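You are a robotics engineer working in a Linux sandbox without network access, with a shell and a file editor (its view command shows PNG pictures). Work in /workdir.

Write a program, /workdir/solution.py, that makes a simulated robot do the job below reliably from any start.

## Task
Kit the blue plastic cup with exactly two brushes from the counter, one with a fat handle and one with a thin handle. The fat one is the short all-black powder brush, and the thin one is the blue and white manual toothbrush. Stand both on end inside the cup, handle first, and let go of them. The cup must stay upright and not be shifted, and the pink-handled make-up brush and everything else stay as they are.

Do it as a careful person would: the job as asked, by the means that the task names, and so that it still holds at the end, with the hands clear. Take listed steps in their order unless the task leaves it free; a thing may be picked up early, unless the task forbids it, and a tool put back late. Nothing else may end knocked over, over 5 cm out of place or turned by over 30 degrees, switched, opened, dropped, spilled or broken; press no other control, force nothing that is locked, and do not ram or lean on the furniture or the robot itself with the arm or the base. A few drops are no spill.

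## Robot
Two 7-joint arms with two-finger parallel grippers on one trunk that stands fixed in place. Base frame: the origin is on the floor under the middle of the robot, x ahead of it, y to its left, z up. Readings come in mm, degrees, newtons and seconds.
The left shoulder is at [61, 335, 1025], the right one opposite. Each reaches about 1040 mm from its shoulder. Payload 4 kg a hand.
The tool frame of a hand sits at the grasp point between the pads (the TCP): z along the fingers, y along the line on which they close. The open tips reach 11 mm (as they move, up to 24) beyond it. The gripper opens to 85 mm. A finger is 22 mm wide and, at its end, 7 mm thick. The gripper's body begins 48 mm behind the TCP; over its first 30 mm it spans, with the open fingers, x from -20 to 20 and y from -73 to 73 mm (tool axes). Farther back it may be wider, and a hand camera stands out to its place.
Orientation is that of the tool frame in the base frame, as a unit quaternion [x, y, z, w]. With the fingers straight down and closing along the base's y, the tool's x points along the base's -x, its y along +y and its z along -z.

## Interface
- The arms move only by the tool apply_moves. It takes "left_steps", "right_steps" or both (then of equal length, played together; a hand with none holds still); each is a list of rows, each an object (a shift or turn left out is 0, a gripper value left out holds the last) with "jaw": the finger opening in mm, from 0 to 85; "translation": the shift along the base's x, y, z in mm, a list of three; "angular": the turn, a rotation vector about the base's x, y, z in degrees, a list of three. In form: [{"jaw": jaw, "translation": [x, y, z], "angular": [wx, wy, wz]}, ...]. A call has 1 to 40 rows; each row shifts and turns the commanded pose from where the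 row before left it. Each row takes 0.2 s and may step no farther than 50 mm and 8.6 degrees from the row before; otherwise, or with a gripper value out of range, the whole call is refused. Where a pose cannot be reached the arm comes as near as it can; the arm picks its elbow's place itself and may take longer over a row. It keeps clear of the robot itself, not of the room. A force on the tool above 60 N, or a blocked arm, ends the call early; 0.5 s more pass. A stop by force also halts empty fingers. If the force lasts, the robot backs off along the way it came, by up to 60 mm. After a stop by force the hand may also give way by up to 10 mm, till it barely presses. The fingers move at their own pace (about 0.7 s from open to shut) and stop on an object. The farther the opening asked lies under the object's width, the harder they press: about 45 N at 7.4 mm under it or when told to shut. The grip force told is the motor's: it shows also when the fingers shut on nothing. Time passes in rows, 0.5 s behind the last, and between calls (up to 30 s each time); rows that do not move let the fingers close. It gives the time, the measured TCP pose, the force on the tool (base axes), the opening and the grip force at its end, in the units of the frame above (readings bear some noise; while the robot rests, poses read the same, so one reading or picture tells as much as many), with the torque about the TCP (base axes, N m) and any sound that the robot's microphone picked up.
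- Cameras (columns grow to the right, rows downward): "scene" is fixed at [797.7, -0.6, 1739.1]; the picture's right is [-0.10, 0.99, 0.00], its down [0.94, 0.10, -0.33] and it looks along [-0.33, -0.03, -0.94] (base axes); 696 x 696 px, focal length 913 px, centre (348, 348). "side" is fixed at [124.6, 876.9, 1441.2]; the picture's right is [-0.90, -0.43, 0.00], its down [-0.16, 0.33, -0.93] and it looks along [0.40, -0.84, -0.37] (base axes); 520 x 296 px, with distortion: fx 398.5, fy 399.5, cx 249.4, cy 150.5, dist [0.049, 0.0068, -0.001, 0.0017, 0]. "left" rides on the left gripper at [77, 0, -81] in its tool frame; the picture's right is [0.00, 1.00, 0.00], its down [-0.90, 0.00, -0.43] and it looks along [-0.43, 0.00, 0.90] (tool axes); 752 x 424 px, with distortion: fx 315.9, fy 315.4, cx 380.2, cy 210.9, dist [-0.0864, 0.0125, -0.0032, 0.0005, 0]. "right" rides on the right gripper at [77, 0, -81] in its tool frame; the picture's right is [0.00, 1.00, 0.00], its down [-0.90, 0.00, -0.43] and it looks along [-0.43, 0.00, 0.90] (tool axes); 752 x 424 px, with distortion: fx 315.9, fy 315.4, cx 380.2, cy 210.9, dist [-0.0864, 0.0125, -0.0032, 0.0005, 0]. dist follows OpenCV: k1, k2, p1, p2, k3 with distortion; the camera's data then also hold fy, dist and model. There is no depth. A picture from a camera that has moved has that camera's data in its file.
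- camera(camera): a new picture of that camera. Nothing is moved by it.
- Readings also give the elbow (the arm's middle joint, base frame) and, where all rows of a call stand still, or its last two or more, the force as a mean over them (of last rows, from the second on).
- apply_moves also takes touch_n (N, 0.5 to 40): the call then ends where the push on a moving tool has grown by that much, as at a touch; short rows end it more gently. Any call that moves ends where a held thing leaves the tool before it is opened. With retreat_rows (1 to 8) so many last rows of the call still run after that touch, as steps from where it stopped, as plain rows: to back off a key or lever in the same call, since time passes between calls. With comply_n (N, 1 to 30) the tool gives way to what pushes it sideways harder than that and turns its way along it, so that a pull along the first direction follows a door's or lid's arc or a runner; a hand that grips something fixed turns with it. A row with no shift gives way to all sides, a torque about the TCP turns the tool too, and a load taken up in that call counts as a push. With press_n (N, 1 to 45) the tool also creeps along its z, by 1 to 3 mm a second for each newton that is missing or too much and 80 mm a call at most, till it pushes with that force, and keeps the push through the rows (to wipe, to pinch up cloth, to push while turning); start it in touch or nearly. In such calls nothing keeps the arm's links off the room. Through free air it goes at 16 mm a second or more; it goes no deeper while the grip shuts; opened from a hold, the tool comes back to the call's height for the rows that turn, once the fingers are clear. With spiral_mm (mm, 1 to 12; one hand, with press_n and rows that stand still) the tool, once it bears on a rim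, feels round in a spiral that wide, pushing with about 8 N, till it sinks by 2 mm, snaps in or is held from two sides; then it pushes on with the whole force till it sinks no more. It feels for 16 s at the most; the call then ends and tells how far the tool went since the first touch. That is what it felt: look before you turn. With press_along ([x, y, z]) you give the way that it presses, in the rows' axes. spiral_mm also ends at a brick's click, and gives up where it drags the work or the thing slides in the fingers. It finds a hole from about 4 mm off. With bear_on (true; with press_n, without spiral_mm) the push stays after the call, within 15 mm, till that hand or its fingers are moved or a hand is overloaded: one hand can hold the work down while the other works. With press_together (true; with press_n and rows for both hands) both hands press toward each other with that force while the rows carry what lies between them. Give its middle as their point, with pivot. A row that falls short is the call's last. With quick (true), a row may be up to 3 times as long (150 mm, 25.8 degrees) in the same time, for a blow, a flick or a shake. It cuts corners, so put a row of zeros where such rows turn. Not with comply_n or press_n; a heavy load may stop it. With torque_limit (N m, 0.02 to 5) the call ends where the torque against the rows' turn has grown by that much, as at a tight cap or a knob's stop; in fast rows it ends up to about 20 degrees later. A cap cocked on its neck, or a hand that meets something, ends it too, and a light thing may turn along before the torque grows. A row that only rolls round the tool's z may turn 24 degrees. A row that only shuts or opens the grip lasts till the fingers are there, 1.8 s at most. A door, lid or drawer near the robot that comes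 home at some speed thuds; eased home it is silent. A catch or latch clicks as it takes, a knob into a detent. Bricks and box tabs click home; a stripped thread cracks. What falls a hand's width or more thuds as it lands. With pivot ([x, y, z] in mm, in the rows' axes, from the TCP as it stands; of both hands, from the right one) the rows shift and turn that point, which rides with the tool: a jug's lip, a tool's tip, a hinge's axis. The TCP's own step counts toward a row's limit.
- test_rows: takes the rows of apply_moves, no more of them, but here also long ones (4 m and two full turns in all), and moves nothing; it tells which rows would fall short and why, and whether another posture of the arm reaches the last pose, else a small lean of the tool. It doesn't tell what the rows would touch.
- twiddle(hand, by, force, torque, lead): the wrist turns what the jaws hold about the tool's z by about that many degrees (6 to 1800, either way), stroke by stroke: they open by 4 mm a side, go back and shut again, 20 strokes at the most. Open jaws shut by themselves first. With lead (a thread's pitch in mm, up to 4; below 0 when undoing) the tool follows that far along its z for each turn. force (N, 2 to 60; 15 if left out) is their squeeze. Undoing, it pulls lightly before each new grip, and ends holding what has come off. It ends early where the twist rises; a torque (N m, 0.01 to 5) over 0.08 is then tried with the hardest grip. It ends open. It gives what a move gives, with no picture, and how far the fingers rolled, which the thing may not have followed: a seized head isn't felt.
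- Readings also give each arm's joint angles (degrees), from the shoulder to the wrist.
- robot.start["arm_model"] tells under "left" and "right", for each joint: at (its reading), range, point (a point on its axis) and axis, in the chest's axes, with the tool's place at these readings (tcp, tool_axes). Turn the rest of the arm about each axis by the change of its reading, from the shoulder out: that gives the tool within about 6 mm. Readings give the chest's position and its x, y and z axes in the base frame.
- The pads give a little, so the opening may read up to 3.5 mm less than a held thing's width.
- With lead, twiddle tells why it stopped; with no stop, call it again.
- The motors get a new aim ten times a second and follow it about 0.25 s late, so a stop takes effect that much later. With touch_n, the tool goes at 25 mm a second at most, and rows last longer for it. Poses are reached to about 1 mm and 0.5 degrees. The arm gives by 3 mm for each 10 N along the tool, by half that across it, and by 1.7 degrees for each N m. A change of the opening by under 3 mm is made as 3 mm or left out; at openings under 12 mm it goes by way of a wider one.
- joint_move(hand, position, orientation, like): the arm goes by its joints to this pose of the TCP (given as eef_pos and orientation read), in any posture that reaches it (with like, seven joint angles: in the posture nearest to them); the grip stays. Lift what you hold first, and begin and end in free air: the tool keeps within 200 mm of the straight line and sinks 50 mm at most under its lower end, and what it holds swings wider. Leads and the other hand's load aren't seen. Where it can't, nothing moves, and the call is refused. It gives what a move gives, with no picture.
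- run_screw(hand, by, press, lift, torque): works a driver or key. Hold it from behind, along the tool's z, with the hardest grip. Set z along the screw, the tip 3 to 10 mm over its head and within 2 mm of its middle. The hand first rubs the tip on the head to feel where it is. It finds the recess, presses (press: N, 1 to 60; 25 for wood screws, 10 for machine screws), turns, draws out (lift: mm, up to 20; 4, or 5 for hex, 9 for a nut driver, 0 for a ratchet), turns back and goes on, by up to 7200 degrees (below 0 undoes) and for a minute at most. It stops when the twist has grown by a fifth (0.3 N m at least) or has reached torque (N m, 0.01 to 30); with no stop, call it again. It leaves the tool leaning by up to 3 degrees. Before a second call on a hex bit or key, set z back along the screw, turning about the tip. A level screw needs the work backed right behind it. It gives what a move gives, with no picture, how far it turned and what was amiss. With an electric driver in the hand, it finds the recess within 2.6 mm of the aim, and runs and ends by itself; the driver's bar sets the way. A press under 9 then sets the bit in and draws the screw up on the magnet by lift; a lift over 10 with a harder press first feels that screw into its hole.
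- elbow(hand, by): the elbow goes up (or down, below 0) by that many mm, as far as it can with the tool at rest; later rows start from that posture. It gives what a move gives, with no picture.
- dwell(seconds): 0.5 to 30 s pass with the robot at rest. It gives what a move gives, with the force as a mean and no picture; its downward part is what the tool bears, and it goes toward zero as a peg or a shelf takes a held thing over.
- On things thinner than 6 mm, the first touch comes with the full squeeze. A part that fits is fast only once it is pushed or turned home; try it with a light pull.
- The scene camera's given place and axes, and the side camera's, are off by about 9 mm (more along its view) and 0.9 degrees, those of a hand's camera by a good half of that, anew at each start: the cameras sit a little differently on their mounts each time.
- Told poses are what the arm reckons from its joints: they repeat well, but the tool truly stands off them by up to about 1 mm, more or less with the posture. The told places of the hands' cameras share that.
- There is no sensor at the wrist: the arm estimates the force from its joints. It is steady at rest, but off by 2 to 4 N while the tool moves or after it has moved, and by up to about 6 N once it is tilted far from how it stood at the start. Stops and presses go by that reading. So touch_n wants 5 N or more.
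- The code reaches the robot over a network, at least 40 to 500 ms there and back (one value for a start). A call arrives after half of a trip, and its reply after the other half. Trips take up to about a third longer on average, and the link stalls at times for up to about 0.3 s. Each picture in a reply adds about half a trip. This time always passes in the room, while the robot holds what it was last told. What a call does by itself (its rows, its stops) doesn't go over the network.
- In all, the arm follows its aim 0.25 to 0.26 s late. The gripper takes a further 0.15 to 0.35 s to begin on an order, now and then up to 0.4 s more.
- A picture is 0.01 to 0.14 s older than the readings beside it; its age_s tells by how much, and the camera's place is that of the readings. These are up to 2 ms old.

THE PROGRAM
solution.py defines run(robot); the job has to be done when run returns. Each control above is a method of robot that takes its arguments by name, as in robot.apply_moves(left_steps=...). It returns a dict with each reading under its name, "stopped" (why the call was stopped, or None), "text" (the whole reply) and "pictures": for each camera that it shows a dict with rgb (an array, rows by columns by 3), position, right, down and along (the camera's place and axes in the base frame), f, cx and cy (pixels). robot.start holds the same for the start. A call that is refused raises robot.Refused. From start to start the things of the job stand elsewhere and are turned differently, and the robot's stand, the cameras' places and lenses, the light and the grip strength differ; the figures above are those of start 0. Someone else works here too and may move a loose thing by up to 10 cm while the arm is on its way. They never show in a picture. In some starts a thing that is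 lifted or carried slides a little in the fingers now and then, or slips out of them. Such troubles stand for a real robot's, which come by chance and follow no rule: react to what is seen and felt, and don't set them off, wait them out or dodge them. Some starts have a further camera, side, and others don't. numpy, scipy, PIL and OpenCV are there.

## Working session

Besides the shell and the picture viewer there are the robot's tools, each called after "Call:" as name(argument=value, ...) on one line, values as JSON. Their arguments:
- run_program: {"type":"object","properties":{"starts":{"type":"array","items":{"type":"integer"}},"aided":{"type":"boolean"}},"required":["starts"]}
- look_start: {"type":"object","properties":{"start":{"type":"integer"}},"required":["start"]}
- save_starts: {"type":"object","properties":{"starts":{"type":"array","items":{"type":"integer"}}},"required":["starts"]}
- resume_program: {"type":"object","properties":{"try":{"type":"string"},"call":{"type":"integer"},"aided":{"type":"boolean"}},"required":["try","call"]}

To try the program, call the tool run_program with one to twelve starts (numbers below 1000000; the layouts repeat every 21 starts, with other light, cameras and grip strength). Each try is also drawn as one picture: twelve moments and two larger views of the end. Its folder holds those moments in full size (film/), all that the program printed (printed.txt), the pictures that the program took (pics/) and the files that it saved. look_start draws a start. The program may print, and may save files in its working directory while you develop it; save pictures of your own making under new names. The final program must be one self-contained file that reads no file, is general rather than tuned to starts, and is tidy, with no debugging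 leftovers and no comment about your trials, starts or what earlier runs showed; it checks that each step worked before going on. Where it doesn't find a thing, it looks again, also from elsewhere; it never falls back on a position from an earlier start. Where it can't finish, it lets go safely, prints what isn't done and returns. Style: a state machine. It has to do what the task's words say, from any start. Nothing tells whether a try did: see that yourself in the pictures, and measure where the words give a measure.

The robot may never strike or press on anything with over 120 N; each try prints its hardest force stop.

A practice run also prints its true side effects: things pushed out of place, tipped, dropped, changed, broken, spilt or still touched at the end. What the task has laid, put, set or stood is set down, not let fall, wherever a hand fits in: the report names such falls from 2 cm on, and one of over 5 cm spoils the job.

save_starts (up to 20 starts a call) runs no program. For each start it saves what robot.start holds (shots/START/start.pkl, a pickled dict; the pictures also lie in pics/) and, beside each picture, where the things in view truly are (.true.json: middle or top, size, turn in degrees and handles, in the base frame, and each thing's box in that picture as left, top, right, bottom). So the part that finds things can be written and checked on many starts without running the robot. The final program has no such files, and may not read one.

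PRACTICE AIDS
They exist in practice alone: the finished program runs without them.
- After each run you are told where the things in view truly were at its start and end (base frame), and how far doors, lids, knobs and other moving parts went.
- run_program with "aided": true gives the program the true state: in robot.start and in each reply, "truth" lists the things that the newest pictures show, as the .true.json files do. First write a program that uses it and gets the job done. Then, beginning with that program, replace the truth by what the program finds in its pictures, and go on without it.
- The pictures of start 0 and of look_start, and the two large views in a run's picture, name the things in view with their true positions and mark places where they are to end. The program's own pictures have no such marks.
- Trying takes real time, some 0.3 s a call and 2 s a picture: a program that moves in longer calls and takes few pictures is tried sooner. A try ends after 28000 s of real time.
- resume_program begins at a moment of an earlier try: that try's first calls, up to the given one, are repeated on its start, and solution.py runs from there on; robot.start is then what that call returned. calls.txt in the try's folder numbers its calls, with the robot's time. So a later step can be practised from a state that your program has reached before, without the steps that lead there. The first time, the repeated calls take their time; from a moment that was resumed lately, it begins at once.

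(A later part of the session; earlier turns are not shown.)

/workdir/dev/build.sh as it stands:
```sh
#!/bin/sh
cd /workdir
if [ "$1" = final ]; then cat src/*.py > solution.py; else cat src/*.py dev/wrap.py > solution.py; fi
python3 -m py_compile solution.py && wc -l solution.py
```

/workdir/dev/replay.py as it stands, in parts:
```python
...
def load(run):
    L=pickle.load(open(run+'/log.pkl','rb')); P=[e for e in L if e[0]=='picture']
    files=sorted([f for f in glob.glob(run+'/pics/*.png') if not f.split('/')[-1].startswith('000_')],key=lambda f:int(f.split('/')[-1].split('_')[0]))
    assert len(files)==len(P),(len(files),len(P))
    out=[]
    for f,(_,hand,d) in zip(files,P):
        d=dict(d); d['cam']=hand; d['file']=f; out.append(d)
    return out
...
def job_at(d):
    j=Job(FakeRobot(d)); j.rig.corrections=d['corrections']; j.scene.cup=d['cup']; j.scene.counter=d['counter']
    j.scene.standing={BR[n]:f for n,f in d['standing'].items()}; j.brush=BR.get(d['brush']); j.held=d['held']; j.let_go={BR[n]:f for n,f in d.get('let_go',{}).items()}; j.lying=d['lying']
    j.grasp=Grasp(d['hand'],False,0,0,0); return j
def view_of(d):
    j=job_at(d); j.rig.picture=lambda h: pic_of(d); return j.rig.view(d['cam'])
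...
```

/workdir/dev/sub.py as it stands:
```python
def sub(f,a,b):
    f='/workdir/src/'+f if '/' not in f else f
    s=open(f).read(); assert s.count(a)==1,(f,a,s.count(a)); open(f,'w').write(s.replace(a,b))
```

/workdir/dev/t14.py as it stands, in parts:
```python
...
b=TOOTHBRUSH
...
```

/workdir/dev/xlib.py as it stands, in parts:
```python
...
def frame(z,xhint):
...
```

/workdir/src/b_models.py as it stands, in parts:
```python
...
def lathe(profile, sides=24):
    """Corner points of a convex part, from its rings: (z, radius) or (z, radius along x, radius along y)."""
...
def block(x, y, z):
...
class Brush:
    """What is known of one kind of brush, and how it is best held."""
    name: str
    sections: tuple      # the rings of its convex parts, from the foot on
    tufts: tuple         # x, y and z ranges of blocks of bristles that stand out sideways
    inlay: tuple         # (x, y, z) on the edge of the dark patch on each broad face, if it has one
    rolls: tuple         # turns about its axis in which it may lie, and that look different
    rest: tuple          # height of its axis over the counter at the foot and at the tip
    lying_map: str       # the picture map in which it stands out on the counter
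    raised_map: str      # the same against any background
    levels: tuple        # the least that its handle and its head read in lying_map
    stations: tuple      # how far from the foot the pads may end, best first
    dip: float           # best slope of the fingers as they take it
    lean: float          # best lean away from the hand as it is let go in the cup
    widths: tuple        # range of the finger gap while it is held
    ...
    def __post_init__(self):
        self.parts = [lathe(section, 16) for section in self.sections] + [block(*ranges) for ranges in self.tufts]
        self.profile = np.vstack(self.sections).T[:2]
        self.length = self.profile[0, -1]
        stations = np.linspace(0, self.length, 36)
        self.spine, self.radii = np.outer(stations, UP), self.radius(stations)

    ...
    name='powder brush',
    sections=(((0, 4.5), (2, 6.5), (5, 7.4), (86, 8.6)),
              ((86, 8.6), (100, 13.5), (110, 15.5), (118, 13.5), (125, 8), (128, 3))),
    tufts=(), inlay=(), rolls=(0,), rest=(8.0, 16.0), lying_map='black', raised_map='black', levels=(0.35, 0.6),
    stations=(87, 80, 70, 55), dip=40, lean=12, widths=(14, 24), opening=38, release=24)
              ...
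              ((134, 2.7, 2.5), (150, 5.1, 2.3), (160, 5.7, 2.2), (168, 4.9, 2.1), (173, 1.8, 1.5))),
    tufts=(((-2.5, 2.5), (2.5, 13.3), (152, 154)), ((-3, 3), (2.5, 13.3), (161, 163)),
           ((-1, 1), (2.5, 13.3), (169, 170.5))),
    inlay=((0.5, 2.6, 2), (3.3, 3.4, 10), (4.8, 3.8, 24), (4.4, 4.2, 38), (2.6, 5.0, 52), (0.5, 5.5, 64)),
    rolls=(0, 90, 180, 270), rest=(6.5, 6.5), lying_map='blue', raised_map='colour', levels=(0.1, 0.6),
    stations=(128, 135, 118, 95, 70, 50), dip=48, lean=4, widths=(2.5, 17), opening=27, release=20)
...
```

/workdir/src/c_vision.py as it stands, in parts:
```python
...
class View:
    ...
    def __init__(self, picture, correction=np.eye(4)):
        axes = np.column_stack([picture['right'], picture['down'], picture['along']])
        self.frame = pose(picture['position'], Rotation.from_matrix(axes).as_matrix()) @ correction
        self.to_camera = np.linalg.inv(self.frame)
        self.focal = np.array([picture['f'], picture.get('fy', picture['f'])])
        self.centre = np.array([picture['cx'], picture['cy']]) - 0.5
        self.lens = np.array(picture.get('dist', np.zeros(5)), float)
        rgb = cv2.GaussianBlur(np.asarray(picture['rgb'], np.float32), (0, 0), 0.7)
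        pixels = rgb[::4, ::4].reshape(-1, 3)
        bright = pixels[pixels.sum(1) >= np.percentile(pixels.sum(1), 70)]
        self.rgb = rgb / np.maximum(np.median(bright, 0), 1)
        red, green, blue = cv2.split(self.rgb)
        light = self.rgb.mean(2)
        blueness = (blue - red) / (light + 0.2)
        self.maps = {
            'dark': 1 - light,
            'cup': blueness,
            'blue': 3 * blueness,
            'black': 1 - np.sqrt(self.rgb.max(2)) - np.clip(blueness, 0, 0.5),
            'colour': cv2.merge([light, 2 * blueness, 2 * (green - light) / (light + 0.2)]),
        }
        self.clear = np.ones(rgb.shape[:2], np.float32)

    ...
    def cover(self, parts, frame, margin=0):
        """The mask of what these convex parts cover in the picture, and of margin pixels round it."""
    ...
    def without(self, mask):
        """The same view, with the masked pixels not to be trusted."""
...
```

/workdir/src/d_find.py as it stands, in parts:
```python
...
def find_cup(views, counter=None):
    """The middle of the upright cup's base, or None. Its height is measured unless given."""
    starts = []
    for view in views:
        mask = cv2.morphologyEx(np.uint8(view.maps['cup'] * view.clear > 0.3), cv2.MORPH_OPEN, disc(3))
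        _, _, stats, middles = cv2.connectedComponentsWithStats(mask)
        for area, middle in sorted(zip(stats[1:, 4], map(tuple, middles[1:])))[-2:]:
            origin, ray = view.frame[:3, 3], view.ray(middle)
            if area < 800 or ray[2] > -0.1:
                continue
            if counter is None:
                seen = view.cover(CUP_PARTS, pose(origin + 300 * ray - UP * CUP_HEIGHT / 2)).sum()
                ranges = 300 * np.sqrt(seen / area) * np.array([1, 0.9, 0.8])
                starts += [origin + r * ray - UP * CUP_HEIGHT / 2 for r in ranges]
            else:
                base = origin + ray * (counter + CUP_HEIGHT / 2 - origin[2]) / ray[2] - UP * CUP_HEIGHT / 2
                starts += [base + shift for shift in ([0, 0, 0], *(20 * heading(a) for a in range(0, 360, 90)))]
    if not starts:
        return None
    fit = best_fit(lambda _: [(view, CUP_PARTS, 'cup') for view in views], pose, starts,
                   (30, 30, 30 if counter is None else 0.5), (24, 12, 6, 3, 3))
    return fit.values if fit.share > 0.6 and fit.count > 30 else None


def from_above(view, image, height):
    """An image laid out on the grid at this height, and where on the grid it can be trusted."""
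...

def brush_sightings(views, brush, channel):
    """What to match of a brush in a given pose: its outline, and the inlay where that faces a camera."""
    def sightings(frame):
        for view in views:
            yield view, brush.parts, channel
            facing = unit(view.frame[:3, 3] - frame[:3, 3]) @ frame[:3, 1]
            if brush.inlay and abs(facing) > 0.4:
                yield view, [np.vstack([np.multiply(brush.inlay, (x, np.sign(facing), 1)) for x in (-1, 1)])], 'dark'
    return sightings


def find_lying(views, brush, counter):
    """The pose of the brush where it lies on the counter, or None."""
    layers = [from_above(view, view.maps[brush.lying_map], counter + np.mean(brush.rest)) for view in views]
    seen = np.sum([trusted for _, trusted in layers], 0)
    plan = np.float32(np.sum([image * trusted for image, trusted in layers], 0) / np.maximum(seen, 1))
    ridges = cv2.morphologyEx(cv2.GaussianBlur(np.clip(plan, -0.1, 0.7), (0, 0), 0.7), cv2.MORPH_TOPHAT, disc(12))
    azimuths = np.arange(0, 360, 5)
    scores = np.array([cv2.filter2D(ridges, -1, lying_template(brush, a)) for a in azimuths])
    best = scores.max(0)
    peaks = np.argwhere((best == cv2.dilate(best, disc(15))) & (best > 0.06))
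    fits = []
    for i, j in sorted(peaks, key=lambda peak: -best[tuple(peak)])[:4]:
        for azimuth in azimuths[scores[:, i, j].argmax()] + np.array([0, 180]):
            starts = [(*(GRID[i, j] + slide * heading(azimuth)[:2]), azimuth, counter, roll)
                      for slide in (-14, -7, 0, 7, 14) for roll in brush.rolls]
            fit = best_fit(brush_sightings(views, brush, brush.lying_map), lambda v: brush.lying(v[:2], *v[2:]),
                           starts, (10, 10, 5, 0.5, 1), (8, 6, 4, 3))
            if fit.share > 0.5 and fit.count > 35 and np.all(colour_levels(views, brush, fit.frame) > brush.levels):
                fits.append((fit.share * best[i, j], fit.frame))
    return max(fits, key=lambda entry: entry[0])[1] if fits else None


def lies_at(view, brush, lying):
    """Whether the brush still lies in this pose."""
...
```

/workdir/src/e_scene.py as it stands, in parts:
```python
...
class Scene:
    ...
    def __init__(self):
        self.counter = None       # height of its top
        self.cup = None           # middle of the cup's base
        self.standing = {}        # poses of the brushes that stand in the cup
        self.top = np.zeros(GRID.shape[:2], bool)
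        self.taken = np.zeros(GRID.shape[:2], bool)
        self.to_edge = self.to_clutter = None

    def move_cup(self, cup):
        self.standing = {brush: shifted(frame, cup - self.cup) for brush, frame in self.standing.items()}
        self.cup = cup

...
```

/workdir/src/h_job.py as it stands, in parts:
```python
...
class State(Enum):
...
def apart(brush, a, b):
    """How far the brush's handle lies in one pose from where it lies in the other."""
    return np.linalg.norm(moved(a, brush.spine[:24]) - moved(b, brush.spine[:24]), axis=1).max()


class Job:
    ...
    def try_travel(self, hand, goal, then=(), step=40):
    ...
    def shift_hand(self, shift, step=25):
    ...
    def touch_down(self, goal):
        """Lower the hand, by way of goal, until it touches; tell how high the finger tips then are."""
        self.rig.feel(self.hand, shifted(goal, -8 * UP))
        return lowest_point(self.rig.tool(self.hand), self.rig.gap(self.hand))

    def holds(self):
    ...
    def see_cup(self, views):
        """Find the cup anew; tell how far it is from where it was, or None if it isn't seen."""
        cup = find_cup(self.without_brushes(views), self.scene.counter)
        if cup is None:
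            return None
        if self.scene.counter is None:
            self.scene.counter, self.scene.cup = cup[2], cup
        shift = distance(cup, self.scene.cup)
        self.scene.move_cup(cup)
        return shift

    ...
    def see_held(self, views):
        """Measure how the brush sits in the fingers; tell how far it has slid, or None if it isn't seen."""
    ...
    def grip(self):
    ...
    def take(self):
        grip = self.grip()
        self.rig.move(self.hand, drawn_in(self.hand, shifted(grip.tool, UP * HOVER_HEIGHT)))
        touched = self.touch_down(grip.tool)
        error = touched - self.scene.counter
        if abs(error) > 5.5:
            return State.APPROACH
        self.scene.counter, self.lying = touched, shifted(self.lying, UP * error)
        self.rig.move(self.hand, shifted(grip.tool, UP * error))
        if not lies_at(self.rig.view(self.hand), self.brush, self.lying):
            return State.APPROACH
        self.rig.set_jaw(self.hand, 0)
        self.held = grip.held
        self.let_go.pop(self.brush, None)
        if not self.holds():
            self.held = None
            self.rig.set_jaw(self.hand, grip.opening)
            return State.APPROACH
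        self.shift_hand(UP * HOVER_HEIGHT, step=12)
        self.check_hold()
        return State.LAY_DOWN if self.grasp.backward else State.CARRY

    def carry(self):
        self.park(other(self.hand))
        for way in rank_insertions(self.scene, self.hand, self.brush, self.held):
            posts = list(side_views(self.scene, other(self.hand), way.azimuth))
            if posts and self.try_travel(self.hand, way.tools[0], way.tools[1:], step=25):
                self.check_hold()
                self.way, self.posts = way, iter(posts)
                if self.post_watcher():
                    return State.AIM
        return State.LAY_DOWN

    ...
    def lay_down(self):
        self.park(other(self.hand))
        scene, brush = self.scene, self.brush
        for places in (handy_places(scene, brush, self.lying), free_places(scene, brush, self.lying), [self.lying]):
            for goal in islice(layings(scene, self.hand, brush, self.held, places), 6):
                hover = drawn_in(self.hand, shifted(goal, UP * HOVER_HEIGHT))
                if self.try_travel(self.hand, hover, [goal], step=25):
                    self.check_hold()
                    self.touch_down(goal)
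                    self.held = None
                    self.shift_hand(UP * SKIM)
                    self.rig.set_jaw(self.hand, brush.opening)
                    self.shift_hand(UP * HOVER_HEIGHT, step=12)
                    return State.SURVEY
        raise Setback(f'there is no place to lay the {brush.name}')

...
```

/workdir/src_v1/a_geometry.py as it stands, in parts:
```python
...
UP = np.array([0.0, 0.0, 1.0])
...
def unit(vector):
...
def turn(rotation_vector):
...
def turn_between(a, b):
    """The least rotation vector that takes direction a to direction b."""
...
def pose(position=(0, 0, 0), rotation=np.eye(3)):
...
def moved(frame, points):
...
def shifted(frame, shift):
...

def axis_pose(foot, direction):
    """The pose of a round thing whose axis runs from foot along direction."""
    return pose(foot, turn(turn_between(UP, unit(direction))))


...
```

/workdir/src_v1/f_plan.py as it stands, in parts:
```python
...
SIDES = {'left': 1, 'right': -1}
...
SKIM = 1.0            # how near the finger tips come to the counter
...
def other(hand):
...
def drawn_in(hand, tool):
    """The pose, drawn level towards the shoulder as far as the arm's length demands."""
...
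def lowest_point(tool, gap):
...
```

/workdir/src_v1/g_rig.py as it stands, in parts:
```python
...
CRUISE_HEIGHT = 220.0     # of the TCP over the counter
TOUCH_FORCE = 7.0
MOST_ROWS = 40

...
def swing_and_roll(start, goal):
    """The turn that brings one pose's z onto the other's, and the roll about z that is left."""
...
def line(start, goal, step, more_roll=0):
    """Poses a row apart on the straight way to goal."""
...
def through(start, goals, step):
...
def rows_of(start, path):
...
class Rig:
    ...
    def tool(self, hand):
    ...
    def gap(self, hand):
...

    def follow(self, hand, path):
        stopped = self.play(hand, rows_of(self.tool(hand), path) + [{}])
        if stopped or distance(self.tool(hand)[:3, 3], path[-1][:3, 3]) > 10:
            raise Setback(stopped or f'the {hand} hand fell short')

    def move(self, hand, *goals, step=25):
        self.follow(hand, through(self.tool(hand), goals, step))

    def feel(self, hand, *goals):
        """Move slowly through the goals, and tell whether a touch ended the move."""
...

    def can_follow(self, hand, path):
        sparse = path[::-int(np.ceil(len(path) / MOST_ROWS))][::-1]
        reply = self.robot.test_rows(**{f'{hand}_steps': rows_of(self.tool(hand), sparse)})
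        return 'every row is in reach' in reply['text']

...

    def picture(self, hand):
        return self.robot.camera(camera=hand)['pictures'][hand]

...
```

View /workdir/view/m.png

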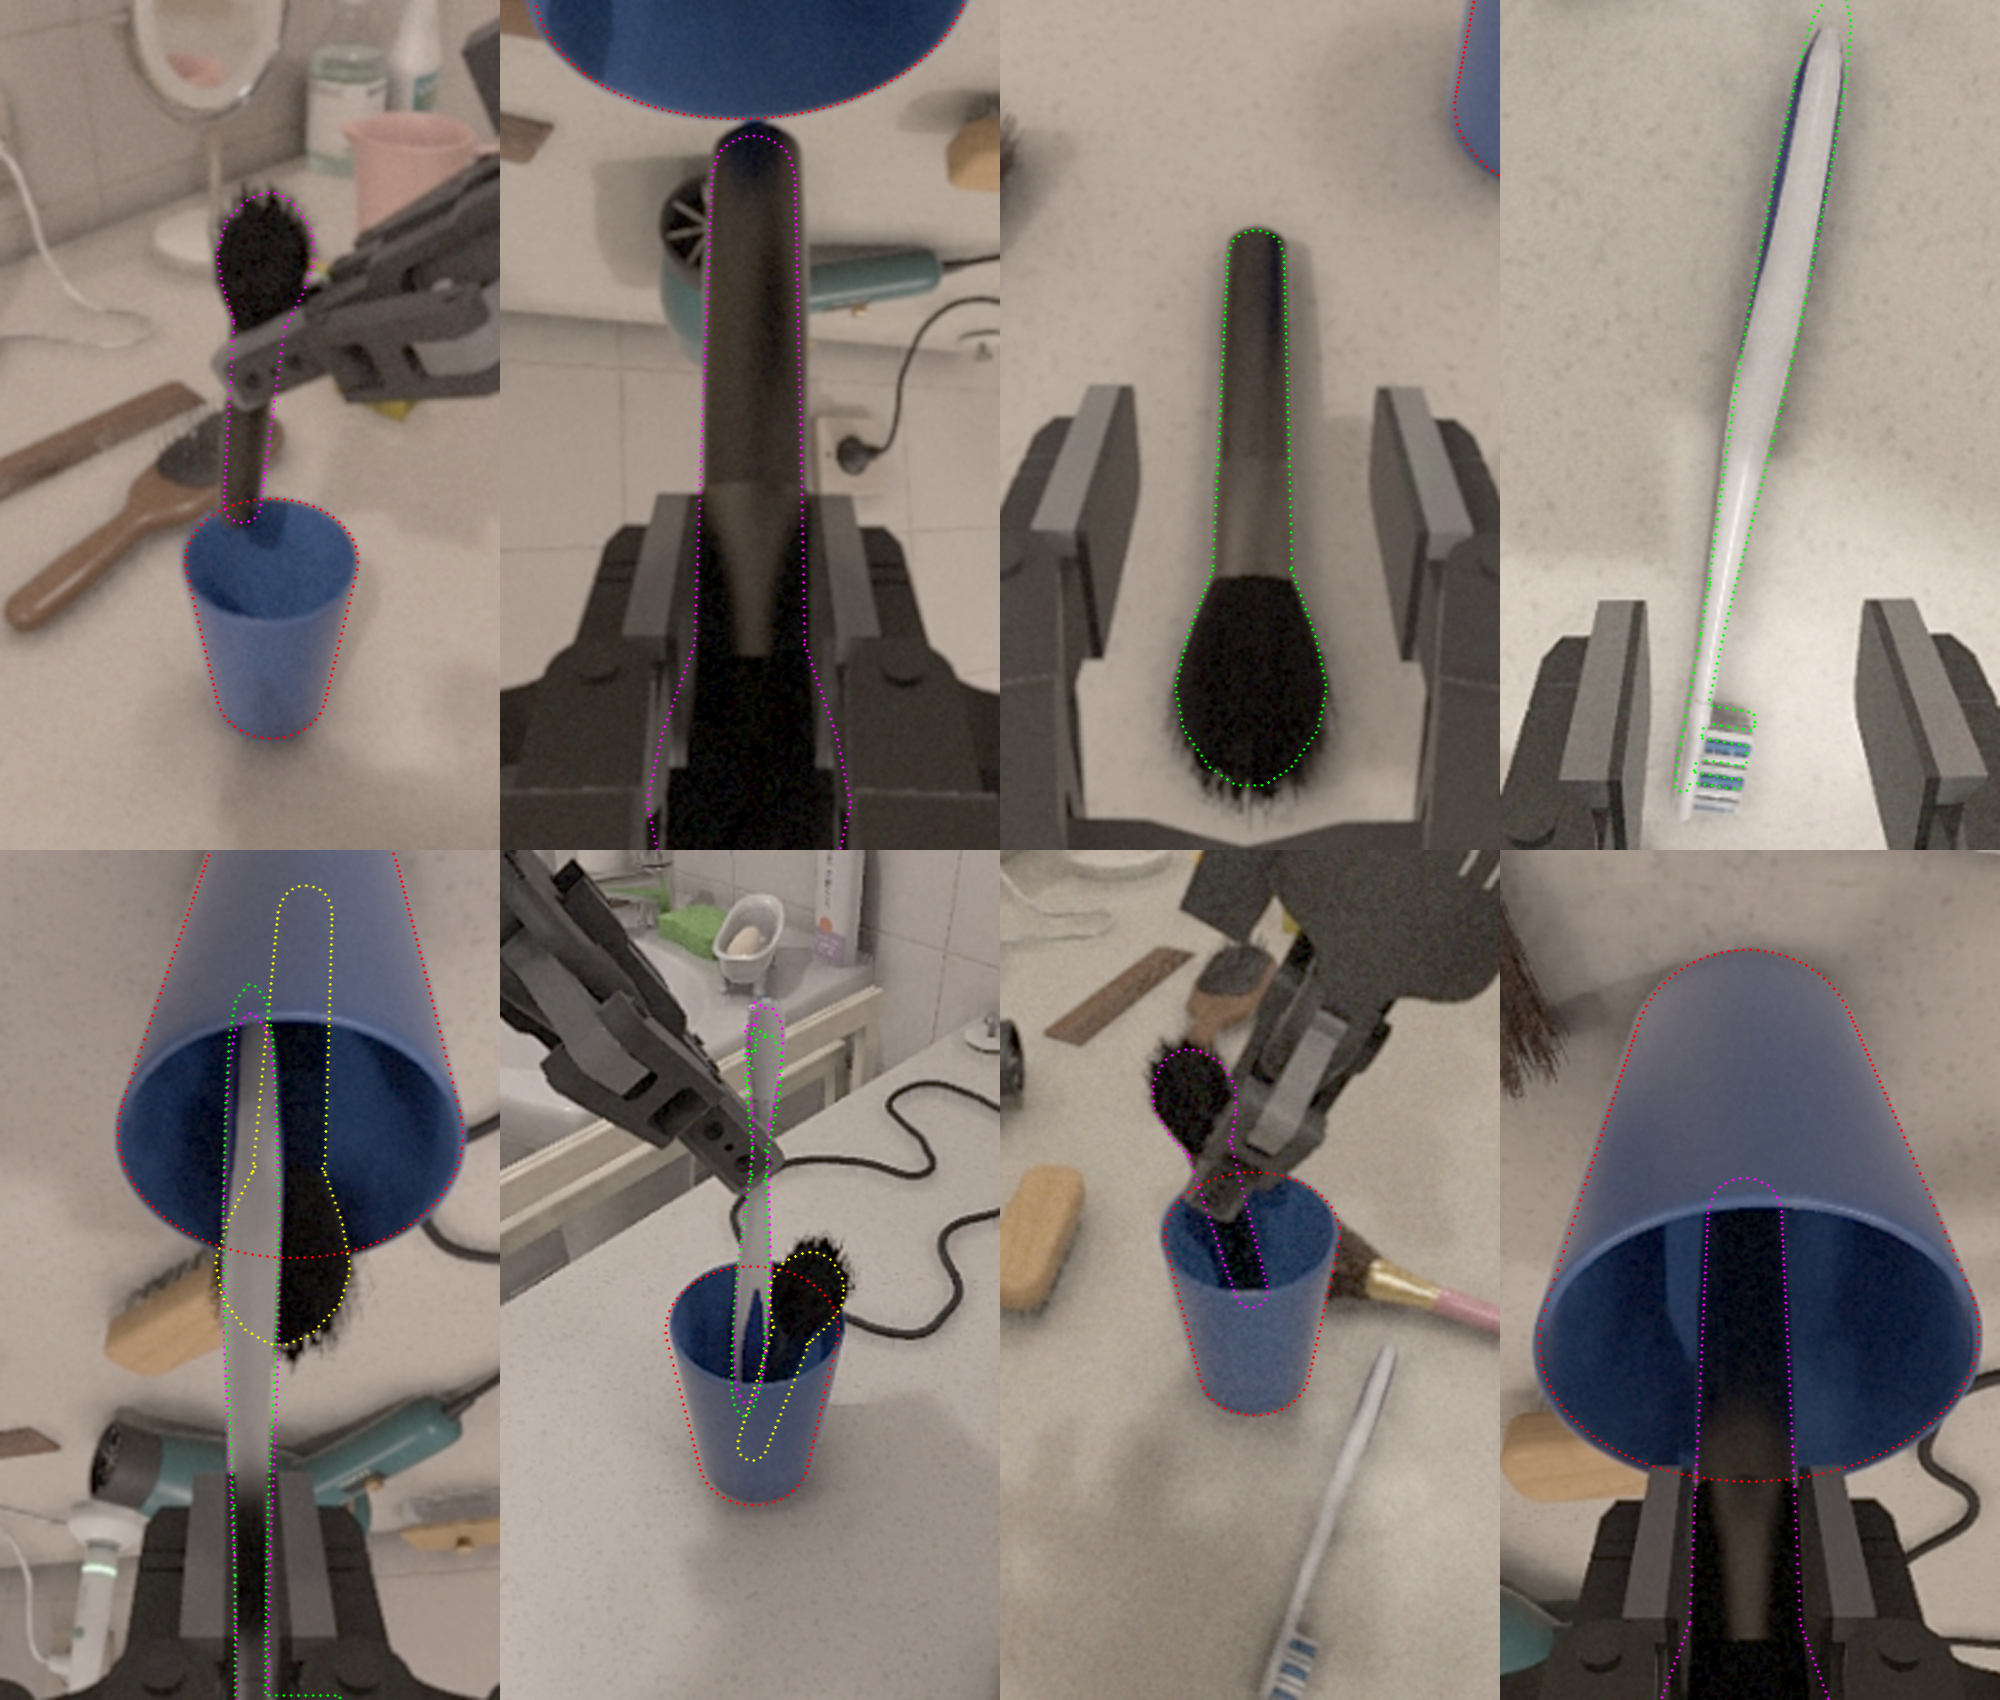

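```bash
cd /workdir; python3 - <<'E'
exec(open('dev/sub.py').read())
f='b_models.py'
sub(f,"""    tufts: tuple         # x, y and z ranges of blocks of bristles that stand out sideways
    inlay: tuple         # (x, y, z) on the edge of the dark patch on each broad face, if it has one
""","""    marks: tuple         # coloured patches on two opposite sides: map, the axis they face along, corners
""")
sub(f," + [block(*ranges) for ranges in self.tufts]","")
sub(f,"sections=(((0, 4.5), (2, 6.5), (5, 7.4), (86, 8.6)),","sections=(((-1, 5), (1, 7), (4, 7.6), (86, 8.6)),")
sub(f,"tufts=(), inlay=(), rolls","marks=(), rolls")
s=open('src/'+f).read(); i=s.index("    tufts=(((-2.5"); j=s.index("    rolls=(0, 90, 180")
s=s[:i]+"""    marks=(('dark', 1, lathe(((2, 0.5), (10, 3.3), (24, 4.8), (38, 4.4), (52, 2.6), (64, 0.5)), 2) + (0, 4.3, 0)),
           ('blue', 0, block([4.5], (2.5, 13.3), (150.8, 154))),
           ('blue', 0, block([4.5], (2.5, 13.3), (159.7, 162.8))),
           ('blue', 0, block([3.0], (2.5, 13.3), (168.6, 170.8)))),
"""+s[j:]
open('src/'+f,'w').write(s)
sub('c_vision.py',"- np.clip(blueness, 0, 0.5),","- np.clip(blue - red, 0, 0.5),")
f='d_find.py'
s=open('src/'+f).read(); i=s.index("def brush_sightings"); j=s.index("def find_lying")
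s=s[:i]+'''def brush_sightings(views, brush, channel):
    """What to match of a brush in a given pose: its outline, and those marks that face a camera."""
    def sightings(frame):
        for view in views:
            yield view, brush.parts, channel
            facing = unit(view.frame[:3, 3] - moved(frame, UP * brush.length / 2)) @ frame[:3, :3]
            for mark_map, axis, corners in brush.marks:
                if abs(facing[axis]) > 0.4:
                    yield view, [corners * np.where(np.arange(3) == axis, np.sign(facing), 1)], mark_map
    return sightings


'''+s[j:]
open('src/'+f,'w').write(s)
sub(f,"fit.share > 0.6 and fit.count > 30","fit.share > 0.5 and fit.count > 30")
sub('e_scene.py',"""        for view in views:
            colour, trusted = from_above(view, view""","""        for view in views:
            view = view.without(view.cover(brush.parts, lying, 8))
            colour, trusted = from_above(view, view""")

f='g_rig.py'
s=open('src/'+f).read(); i=s.index("    def can_follow"); j=s.index("    def picture")
s=s[:i]+'''    def can_follow(self, hand, path, then=()):
        """Whether the arm can go along the path, and then on to each of some further poses."""
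        sparse = path[::-int(np.ceil(len(path) / (MOST_ROWS - len(then))))][::-1]
        reply = self.robot.test_rows(**{f'{hand}_steps': rows_of(self.tool(hand), [*sparse, *then])})
        return 'every row is in reach' in reply['text']

    def risen(self, hand, height):
        """The hand's pose raised to height and rolled clear of the wrist's stop, and the wrist's angle there."""
        start, wound = self.tool(hand), SIDES[hand] * self.readings[f'{hand}_joint angles'][6]
        rise = max(height - start[2, 3], 0)
        roll = np.clip(np.clip(wound, -EASY_WRIST, EASY_WRIST) - wound, -rise / 2, rise / 2)
        return rolled(shifted(start, UP * rise), roll), wound + roll

    def route(self, hand, goal, cruise, then=(), step=40):
        """A way up to the cruise height, across and down to goal; None if the arm can't go it and then on."""
        height = max(cruise, goal[2, 3])
        up, wound = self.risen(hand, height)
        over = shifted(goal, UP * (height - goal[2, 3]))
        roll = swing_and_roll(up, goal)[1]
        for more in sorted((0, -360 * np.sign(roll)), key=lambda k: abs(wound + roll + k) + 0.3 * abs(roll + k)):
            path = line(self.tool(hand), up, step) + line(up, over, step, more) + line(over, goal, step)
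            path = [drawn_in(hand, frame) for frame in path]
            if self.can_follow(hand, path, then):
                return path
        return None

    def jump(self, hand, goal, cruise):
        """Rise, then go to goal by the joints, in whatever posture reaches it."""
        self.move(hand, drawn_in(hand, self.risen(hand, cruise + 90)[0]), slack=30)
        self.readings = self.robot.joint_move(hand=hand, position=goal[:3, 3].tolist(),
                                              orientation=Rotation.from_matrix(goal[:3, :3]).as_quat().tolist())

'''+s[j:]
open('src/'+f,'w').write(s)
sub(f,"def follow(self, hand, path):","def follow(self, hand, path, slack=10):")
sub(f,"path[-1][:3, 3]) > 10:","path[-1][:3, 3]) > slack:")
sub(f,"""    def move(self, hand, *goals, step=25):
        self.follow(hand, through(self.tool(hand), goals, step))""","""    def move(self, hand, *goals, step=25, slack=10):
        self.follow(hand, through(self.tool(hand), goals, step), slack)""")
sub(f,"TOUCH_FORCE = 7.0\n","EASY_WRIST = 145.0        # an angle of the last joint that is well short of its stop\nTOUCH_FORCE = 7.0\n")
sub('a_geometry.py',"def axis_pose(foot, direction):\n    \"\"\"The pose of a round thing whose axis runs from foot along direction.\"\"\"\n    return pose(foot, turn(turn_between(UP, unit(direction))))\n","def rolled(frame, angle):\n    return frame @ pose(rotation=turn(UP * angle))\n")

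f='h_job.py'
sub(f,'''    """How far the brush's handle lies in one pose from where it lies in the other."""
    return np.linalg.norm(moved(a, brush.spine[:24]) - moved(b, brush.spine[:24]), axis=1).max()
''','''    """How far the brush's handle, in one pose, lies beside its axis in the other."""
    return np.linalg.norm(moved(np.linalg.inv(b) @ a, brush.spine[:24])[:, :2], axis=1).max()
''')
sub(f,'''        """Lower the hand, by way of goal, until it touches; tell how high the finger tips then are."""
        self.rig.feel(self.hand, shifted(goal, -8 * UP))
        return lowest_point(self.rig.tool(self.hand), self.rig.gap(self.hand))
''','''        """Lower the hand, by way of goal, until it touches, and ease off; tell how high the finger tips were."""
        self.rig.feel(self.hand, shifted(goal, -10 * UP))
        touched = self.rig.tool(self.hand)
        self.shift_hand(8 * UP)
        return lowest_point(touched, self.rig.gap(self.hand))
''')
sub(f,'''        touched = self.touch_down(grip.tool)
        error = touched - self.scene.counter
        if abs(error) > 5.5:
            return State.APPROACH
        self.scene.counter, self.lying = touched, shifted(self.lying, UP * error)
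        self.rig.move(self.hand, shifted(grip.tool, UP * error))
        if not lies_at(self.rig.view(self.hand), self.brush, self.lying):
            return State.APPROACH
''','''        height = self.touch_down(grip.tool)
        error = UP * (height - self.scene.counter)
        if error[2] > 8 or not lies_at(self.rig.view(self.hand), self.brush, shifted(self.lying, error)):
            return State.APPROACH
        self.rig.move(self.hand, shifted(grip.tool, error), step=6)
        self.scene.note_height(height)
''')
sub(f,"""                    self.touch_down(goal)
                    self.held = None
                    self.shift_hand(UP * SKIM)
""","""                    self.touch_down(goal)
                    self.shift_hand(UP * (SKIM - 8), step=6)
                    self.held = None
""")
sub(f,"""            self.scene.counter, self.scene.cup = cup[2], cup
""","""            self.scene.cup = cup
            self.scene.note_height(cup[2])
""")
sub(f,"""            if posts and self.try_travel(self.hand, way.tools[0], way.tools[1:], step=25):""","""            top, low = way.tools[0], way.tools[-1]
            then = [rolled(top, 12), rolled(top, -12), *way.tools, shifted(low, -110 * low[:3, 2])]
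            if posts and self.try_travel(self.hand, top, then, step=25):""")
f='e_scene.py'
sub(f,"""        self.counter = None       # height of its top
""","""        self.heights = []         # measures of the height of its top
        self.counter = None       # the height that is gone by
""")
sub(f,"""    def move_cup(self, cup):""","""    def note_height(self, height):
        self.heights.append(height)
        self.counter = np.median(self.heights)

    def move_cup(self, cup):""")
E
python3 dev/t14.py; python3 dev/t5.py 2>&1 | cut -c1-200
cat > dev/t16.py <<'E'
exec(open('/workdir/dev/replay.py').read())
last=[]; _b=best_fit; _f=fit_outline; depth=[0]
def best_fit(*a,**k):
    depth[0]+=1; r=_b(*a,**k); depth[0]-=1; last.append(r); return r
def fit_outline(*a,**k):
    r=_f(*a,**k)
    if not depth[0]: last.append(r)
    return r
only=sys.argv[1]
for run in sys.argv[2:]:
    D=load(run)
    for i,d in enumerate(D):
        if d['state'] in('AIM','LOWER') and d['cam']=='left' and d['brush'].startswith(only) and d['held'] is not None:
            j=job_at(d); views=[view_of(d),view_of(D[i+1])]; j.see_cup(views); last.clear(); r=j.see_held(views); T=D[i+1]['truth'][d['brush']]
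            F=j.rig.tool(j.hand)@j.held
            print(run[5:],i,d['state'],r and round(r,1),' / '.join(f'{f.values[[1,3,7]].round(1)} {f.share:.2f} s{f.score:.0f}' for f in last),(moved(F,UP*j.brush.length/2)-T['centre']).round(1),round(np.degrees(np.arccos(F[2,2])),1),min(T['tilt'],180-T['tilt']))
E
python3 dev/t16.py p runs/011*
```

```text
19 -15 [  3.03 -17.57] 0.64 108
19 -12 [ 3.21 -8.91] 0.71 123
19 -9 [ 3.21 -8.9 ] 0.73 126
19 -6 [ 3.21 -8.89] 0.74 128
19 -3 [ 3.12 -0.11] 0.81 145
19 0 [ 3.12 -0.1 ] 0.81 145
19 3 [ 3.12 -0.1 ] 0.82 146
19 6 [2.96 7.97] 0.61 111
19 9 [2.97 7.99] 0.61 110
19 12 [2.96 7.99] 0.61 111
19 15 [ 2.76 16.43] 0.43 79
20 -15 [  3.23 -17.81] 0.56 125
20 -12 [ 3.44 -9.16] 0.68 158
20 -9 [ 3.44 -9.16] 0.67 156
20 -6 [ 3.44 -9.17] 0.69 159
20 -3 [ 3.34 -0.56] 0.69 165
20 0 [ 3.34 -0.56] 0.69 166
20 3 [ 3.34 -0.56] 0.7 167
20 6 [3.23 7.77] 0.5 121
20 9 [3.23 8.24] 0.49 119
20 12 [3.23 8.28] 0.51 123
20 15 [ 3.18 15.53] 0.45 96
start1   cup [ 1.    0.81 -0.05] 0.94 0.1s | [-2.6  0.7 -0.5] 179.7 [(0.79, 0.51, 0.87)] 0.9s | [ 4.3 -8.1  0.4] 90.0 [(0.73, 0.31, 1.28)] 3.0s
start11  cup [-0.31  0.44 -0.42] 0.96 0.1s | [-2.5  0.   0.1] -179.9 [(0.91, 0.5, 0.78), (0.47, 0.39, 0.4)] 0.9s | [ 2.8 -0.5 -0. ] 90.1 [(0.83, 0.25, 1.11), (0.73, 0.0, 0.0), (0.8, 0.0, 1.07)] 3.5s
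start14  cup [-0.13  0.89  0.37] 0.96 0.1s | [-2.6  0.1  1. ] -179.6 [(0.87, 0.5, 0.82)] 0.8s | [ 3.1 -0.2  0.8] 90.4 [(0.81, 0.27, 1.22)] 3.5s
start16  cup [-0.08  0.78 -0.56] 0.99 0.1s | [-3.7  1.  -0.2] -179.8 [(0.95, 0.53, 0.85)] 0.8s | [ 2.6  0.6 -0. ] 90.1 [(0.88, 0.3, 1.07)] 1.4s
start18  cup [0.07 1.43 0.03] 0.92 0.1s | [-2.9  0.3  0.1] -179.7 [(0.92, 0.53, 0.82)] 0.9s | [2.6 0.4 0.5] 90.1 [(0.78, 0.29, 1.04)] 1.5s
start19  cup [ 0.57 -0.61  0.36] 0.99 0.1s | [-2.5 -0.5  0.7] -179.8 [(0.94, 0.51, 0.8)] 0.9s | [ 3.6 -9.9  0.9] 90.1 [(0.81, 0.29, 1.05)] 2.9s
start2   cup [-0.41 -2.37  2.88] 0.92 0.1s | [-2.8 -1.   2.5] -179.8 [(0.92, 0.52, 0.81)] 0.9s | [ 2.9 -1.8  3.3] 90.2 [(0.82, 0.28, 1.15)] 1.5s
start20  cup [0.16 0.11 0.17] 0.97 0.1s | [-2.3 -0.6  0.2] -179.7 [(0.95, 0.52, 0.82)] 0.9s | [ 3.4 -1.1  0.6] 90.1 [(0.79, 0.3, 0.91)] 1.4s
start3   cup [-0.37  0.51 -0.37] 0.99 0.1s | [-3.6 -0.2 -0. ] -179.9 [(0.96, 0.52, 0.78)] 0.9s | [ 2.9 -0.9  0.1] 90.1 [(0.85, 0.31, 0.92)] 1.4s
start5   cup [ 0.14 -0.63  0.87] 0.95 0.1s | [-2.7 -0.6  1. ] -179.8 [(0.94, 0.53, 0.82)] 0.8s | [ 3.6 -0.9  1.3] 90.4 [(0.79, 0.3, 1.06)] 1.4s
start7   cup [-0.06 -0.21  0.1 ] 0.93 0.1s | [-2.8 -0.3 -0. ] -179.9 [(0.83, 0.5, 0.86)] 0.8s | [ 3.1 -1.5  0.5] 90.3 [(0.83, 0.33, 1.27)] 2.8s
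start8   cup [-0.03  0.36  0.42] 0.98 0.0s | [-2.4 -0.5  0.7] -179.9 [(0.91, 0.5, 0.8)] 0.8s | [ 3.5 -1.4  0.9] 90.4 [(0.8, 0.26, 1.03)] 2.5s
011_start0 9 AIM 1.2 [0.5 0.  0.1] 0.77 s64 / [ 1.5  0.6 -0. ] 0.93 s98 [-1.   0.9  3.5] 2.1 2
011_start0 11 AIM 1.9 [-0.3  0.3 -0.1] 0.78 s69 / [-1.  -1.6  0.1] 0.87 s91 [0.1 0.6 1.6] 4.2 4
011_start0 13 LOWER 1.6 [0.  0.5 0. ] 0.80 s61 / [ 0.7  2.8 -0.1] 0.97 s84 [-0.4  1.2  4.1] 12.5 12
011_start10 9 AIM 4.1 [ 1.2 -0.4 -0. ] 0.74 s58 / [ 2.8 -0.1 -0. ] 0.86 s82 [ 0.6 -0.8  1.4] 1.8 2
011_start10 11 LOWER 0.7 [ 0.1  0.4 -0.1] 0.91 s66 / [ 0.9  2.2 -0.1] 0.97 s75 [ 0.7 -0.7  3. ] 7.8 7
011_start13 9 AIM 0.6 [ 0.1 -0.7  0.1] 0.87 s75 / [-0.4 -1.3  0.1] 0.89 s82 [-0.3  0.2  1.8] 2.8 3
011_start13 11 LOWER 0.5 [-0.   0.1 -0. ] 0.88 s54 / [ 0.3  3.8 -0. ] 0.92 s60 [0.6 0.8 1.2] 7.5 7
011_start18 9 AIM 0.9 [-0.1  0.7  0. ] 0.85 s76 / [-0.7  2.1  0.1] 0.87 s81 [-0.2  0.1  2.5] 3.2 3
011_start18 11 LOWER 0.8 [-0.2  0.  -0.1] 0.99 s69 / [-0.8  0.3 -0.1] 0.99 s69 [-0.1 -0.2  3.9] 4.5 4
011_start2 9 AIM 7.3 [ 0.1 -0.2  0.1] 0.44 s21 / [ 7.3 -4.9  0. ] 0.91 s105 [-0.9  0.1  3.1] 5.5 6
011_start2 11 AIM 0.8 [-0.3 -0.1  0. ] 0.90 s100 / [-0.5 -0.1 -0. ] 0.91 s103 [-0.4 -0.3  2.7] 4.0 4
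011_start2 13 LOWER 0.4 [-0.2 -0.  -0.2] 0.93 s71 / [-1.6  3.2 -0. ] 0.88 s67 [-0.4 -0.7  2.8] 7.1 7
011_start34 11 AIM 0.7 [ 0.2 -0.5  0. ] 0.77 s86 / [ 0.2 -0.7  0. ] 0.79 s92 [ 0.5 -0.5  1.4] 5.6 6
011_start34 20 AIM 1.1 [ 0.1 -0.8  0.1] 0.86 s106 / [-0.1 -1.3  0.1] 0.86 s105 [ 0.6 -0.6  2.1] 4.5 5
011_start34 22 LOWER 0.7 [-0.1  0.5 -0.1] 0.79 s61 / [ 0.3  0.8 -0. ] 0.81 s68 [0.9 0.2 2.5] 6.4 6
```

```bash
cd /workdir; python3 dev/t16.py t runs/011*
```

```text
011_start0 27 AIM 1.2 [-0.9  0.7  0.1] 0.78 s159 / [-1.1  1.  -0.1] 0.78 s157 [-3.7 -2.2  0.3] 3.7 4
011_start0 29 LOWER 0.5 [0.1 0.4 0.3] 0.72 s107 / [0.2 0.6 0.4] 0.71 s105 [-3.3 -2.1  0.3] 3.1 3
011_start10 24 AIM 7.6 [-0.3  0.  -0.2] 0.55 s74 / [-2.4  0.1  0. ] 0.87 s181 [-2.  -3.5  0.3] 9.3 10
011_start10 26 AIM 0.6 [-0.  -0.  -0.2] 0.86 s177 / [-0.  -0.  -0.2] 0.86 s179 [-1.7 -3.6 -0.4] 8.5 9
011_start10 28 LOWER 0.9 [ 0.4 -0.5 -0.1] 0.72 s88 / [ 0.9 -0.7  0.2] 0.76 s94 [-1.7 -3.4  0.1] 9.1 9
011_start13 21 AIM 1.2 [ 1.   0.4 -0.2] 0.86 s186 / [1.1 0.7 0.1] 0.85 s184 [-3.4 -1.9 -1. ] 9.4 10
011_start13 23 LOWER 1.0 [0.1 0.2 0.1] 0.74 s89 / [ 0.5  0.5 -0.1] 0.73 s90 [-2.5 -2.2 -1.6] 9.9 10
011_start18 26 AIM 18.5 [-0.1 -0.2 -0.1] 0.41 s42 / [-8.9 -0.7 -0.2] 0.70 s115 [-1.8 -3.  -0.5] 5.9 6
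011_start18 28 AIM 1.0 [-0.   0.4 -0.2] 0.70 s115 / [ -0.    0.4 179.8] 0.77 s134 [-2.9 -3.4  0.8] 5.0 5
011_start18 30 LOWER 0.7 [ 0.3 -0.2  0.1] 0.71 s99 / [ 0.5 -8.   0.1] 0.74 s101 [-2.6 -2.8 -1. ] 5.5 5
011_start18 32 AIM 0.9 [-0.3  0.1  0.1] 0.67 s107 / [ -0.4   8.3 179.7] 0.80 s142 [-3.1 -3.3  0.2] 5.3 5
011_start18 34 LOWER 0.9 [ 0.4 -0.2  0. ] 0.69 s95 / [  0.4  -3.  180.1] 0.72 s94 [-3.4 -2.5 -1.1] 5.4 5
011_start2 23 AIM 7.4 [-1.5  0.3  0.6] 0.54 s87 / [-3.   6.8  0.4] 0.76 s165 [ 0.2 -5.6 -0.2] 0.7 1
011_start2 25 AIM 0.9 [-0.   0.7  1. ] 0.76 s170 / [-0.1  1.   0.5] 0.76 s166 [-0.1 -5.5 -0.6] 4.4 5
011_start2 27 LOWER 1.6 [-0.2  0.9 -0.1] 0.82 s148 / [-0.1  1.6 -0.6] 0.80 s140 [ 0.7 -5.1 -0.5] 4.5 4
011_start34 32 AIM 1.4 [ 1.   0.4 -0. ] 0.84 s179 / [1.3 0.8 0.3] 0.86 s187 [-2.6 -2.  -0.5] 6.9 7
011_start34 34 LOWER 2.5 [ 0.  -0.  -0.5] 0.67 s81 / [ 1.3  0.3 -0. ] 0.73 s96 [-2.1 -1.3 -0.1] 7.2 7
```

```bash
cd /workdir; dev/build.sh
```

```text
1442 solution.py
```

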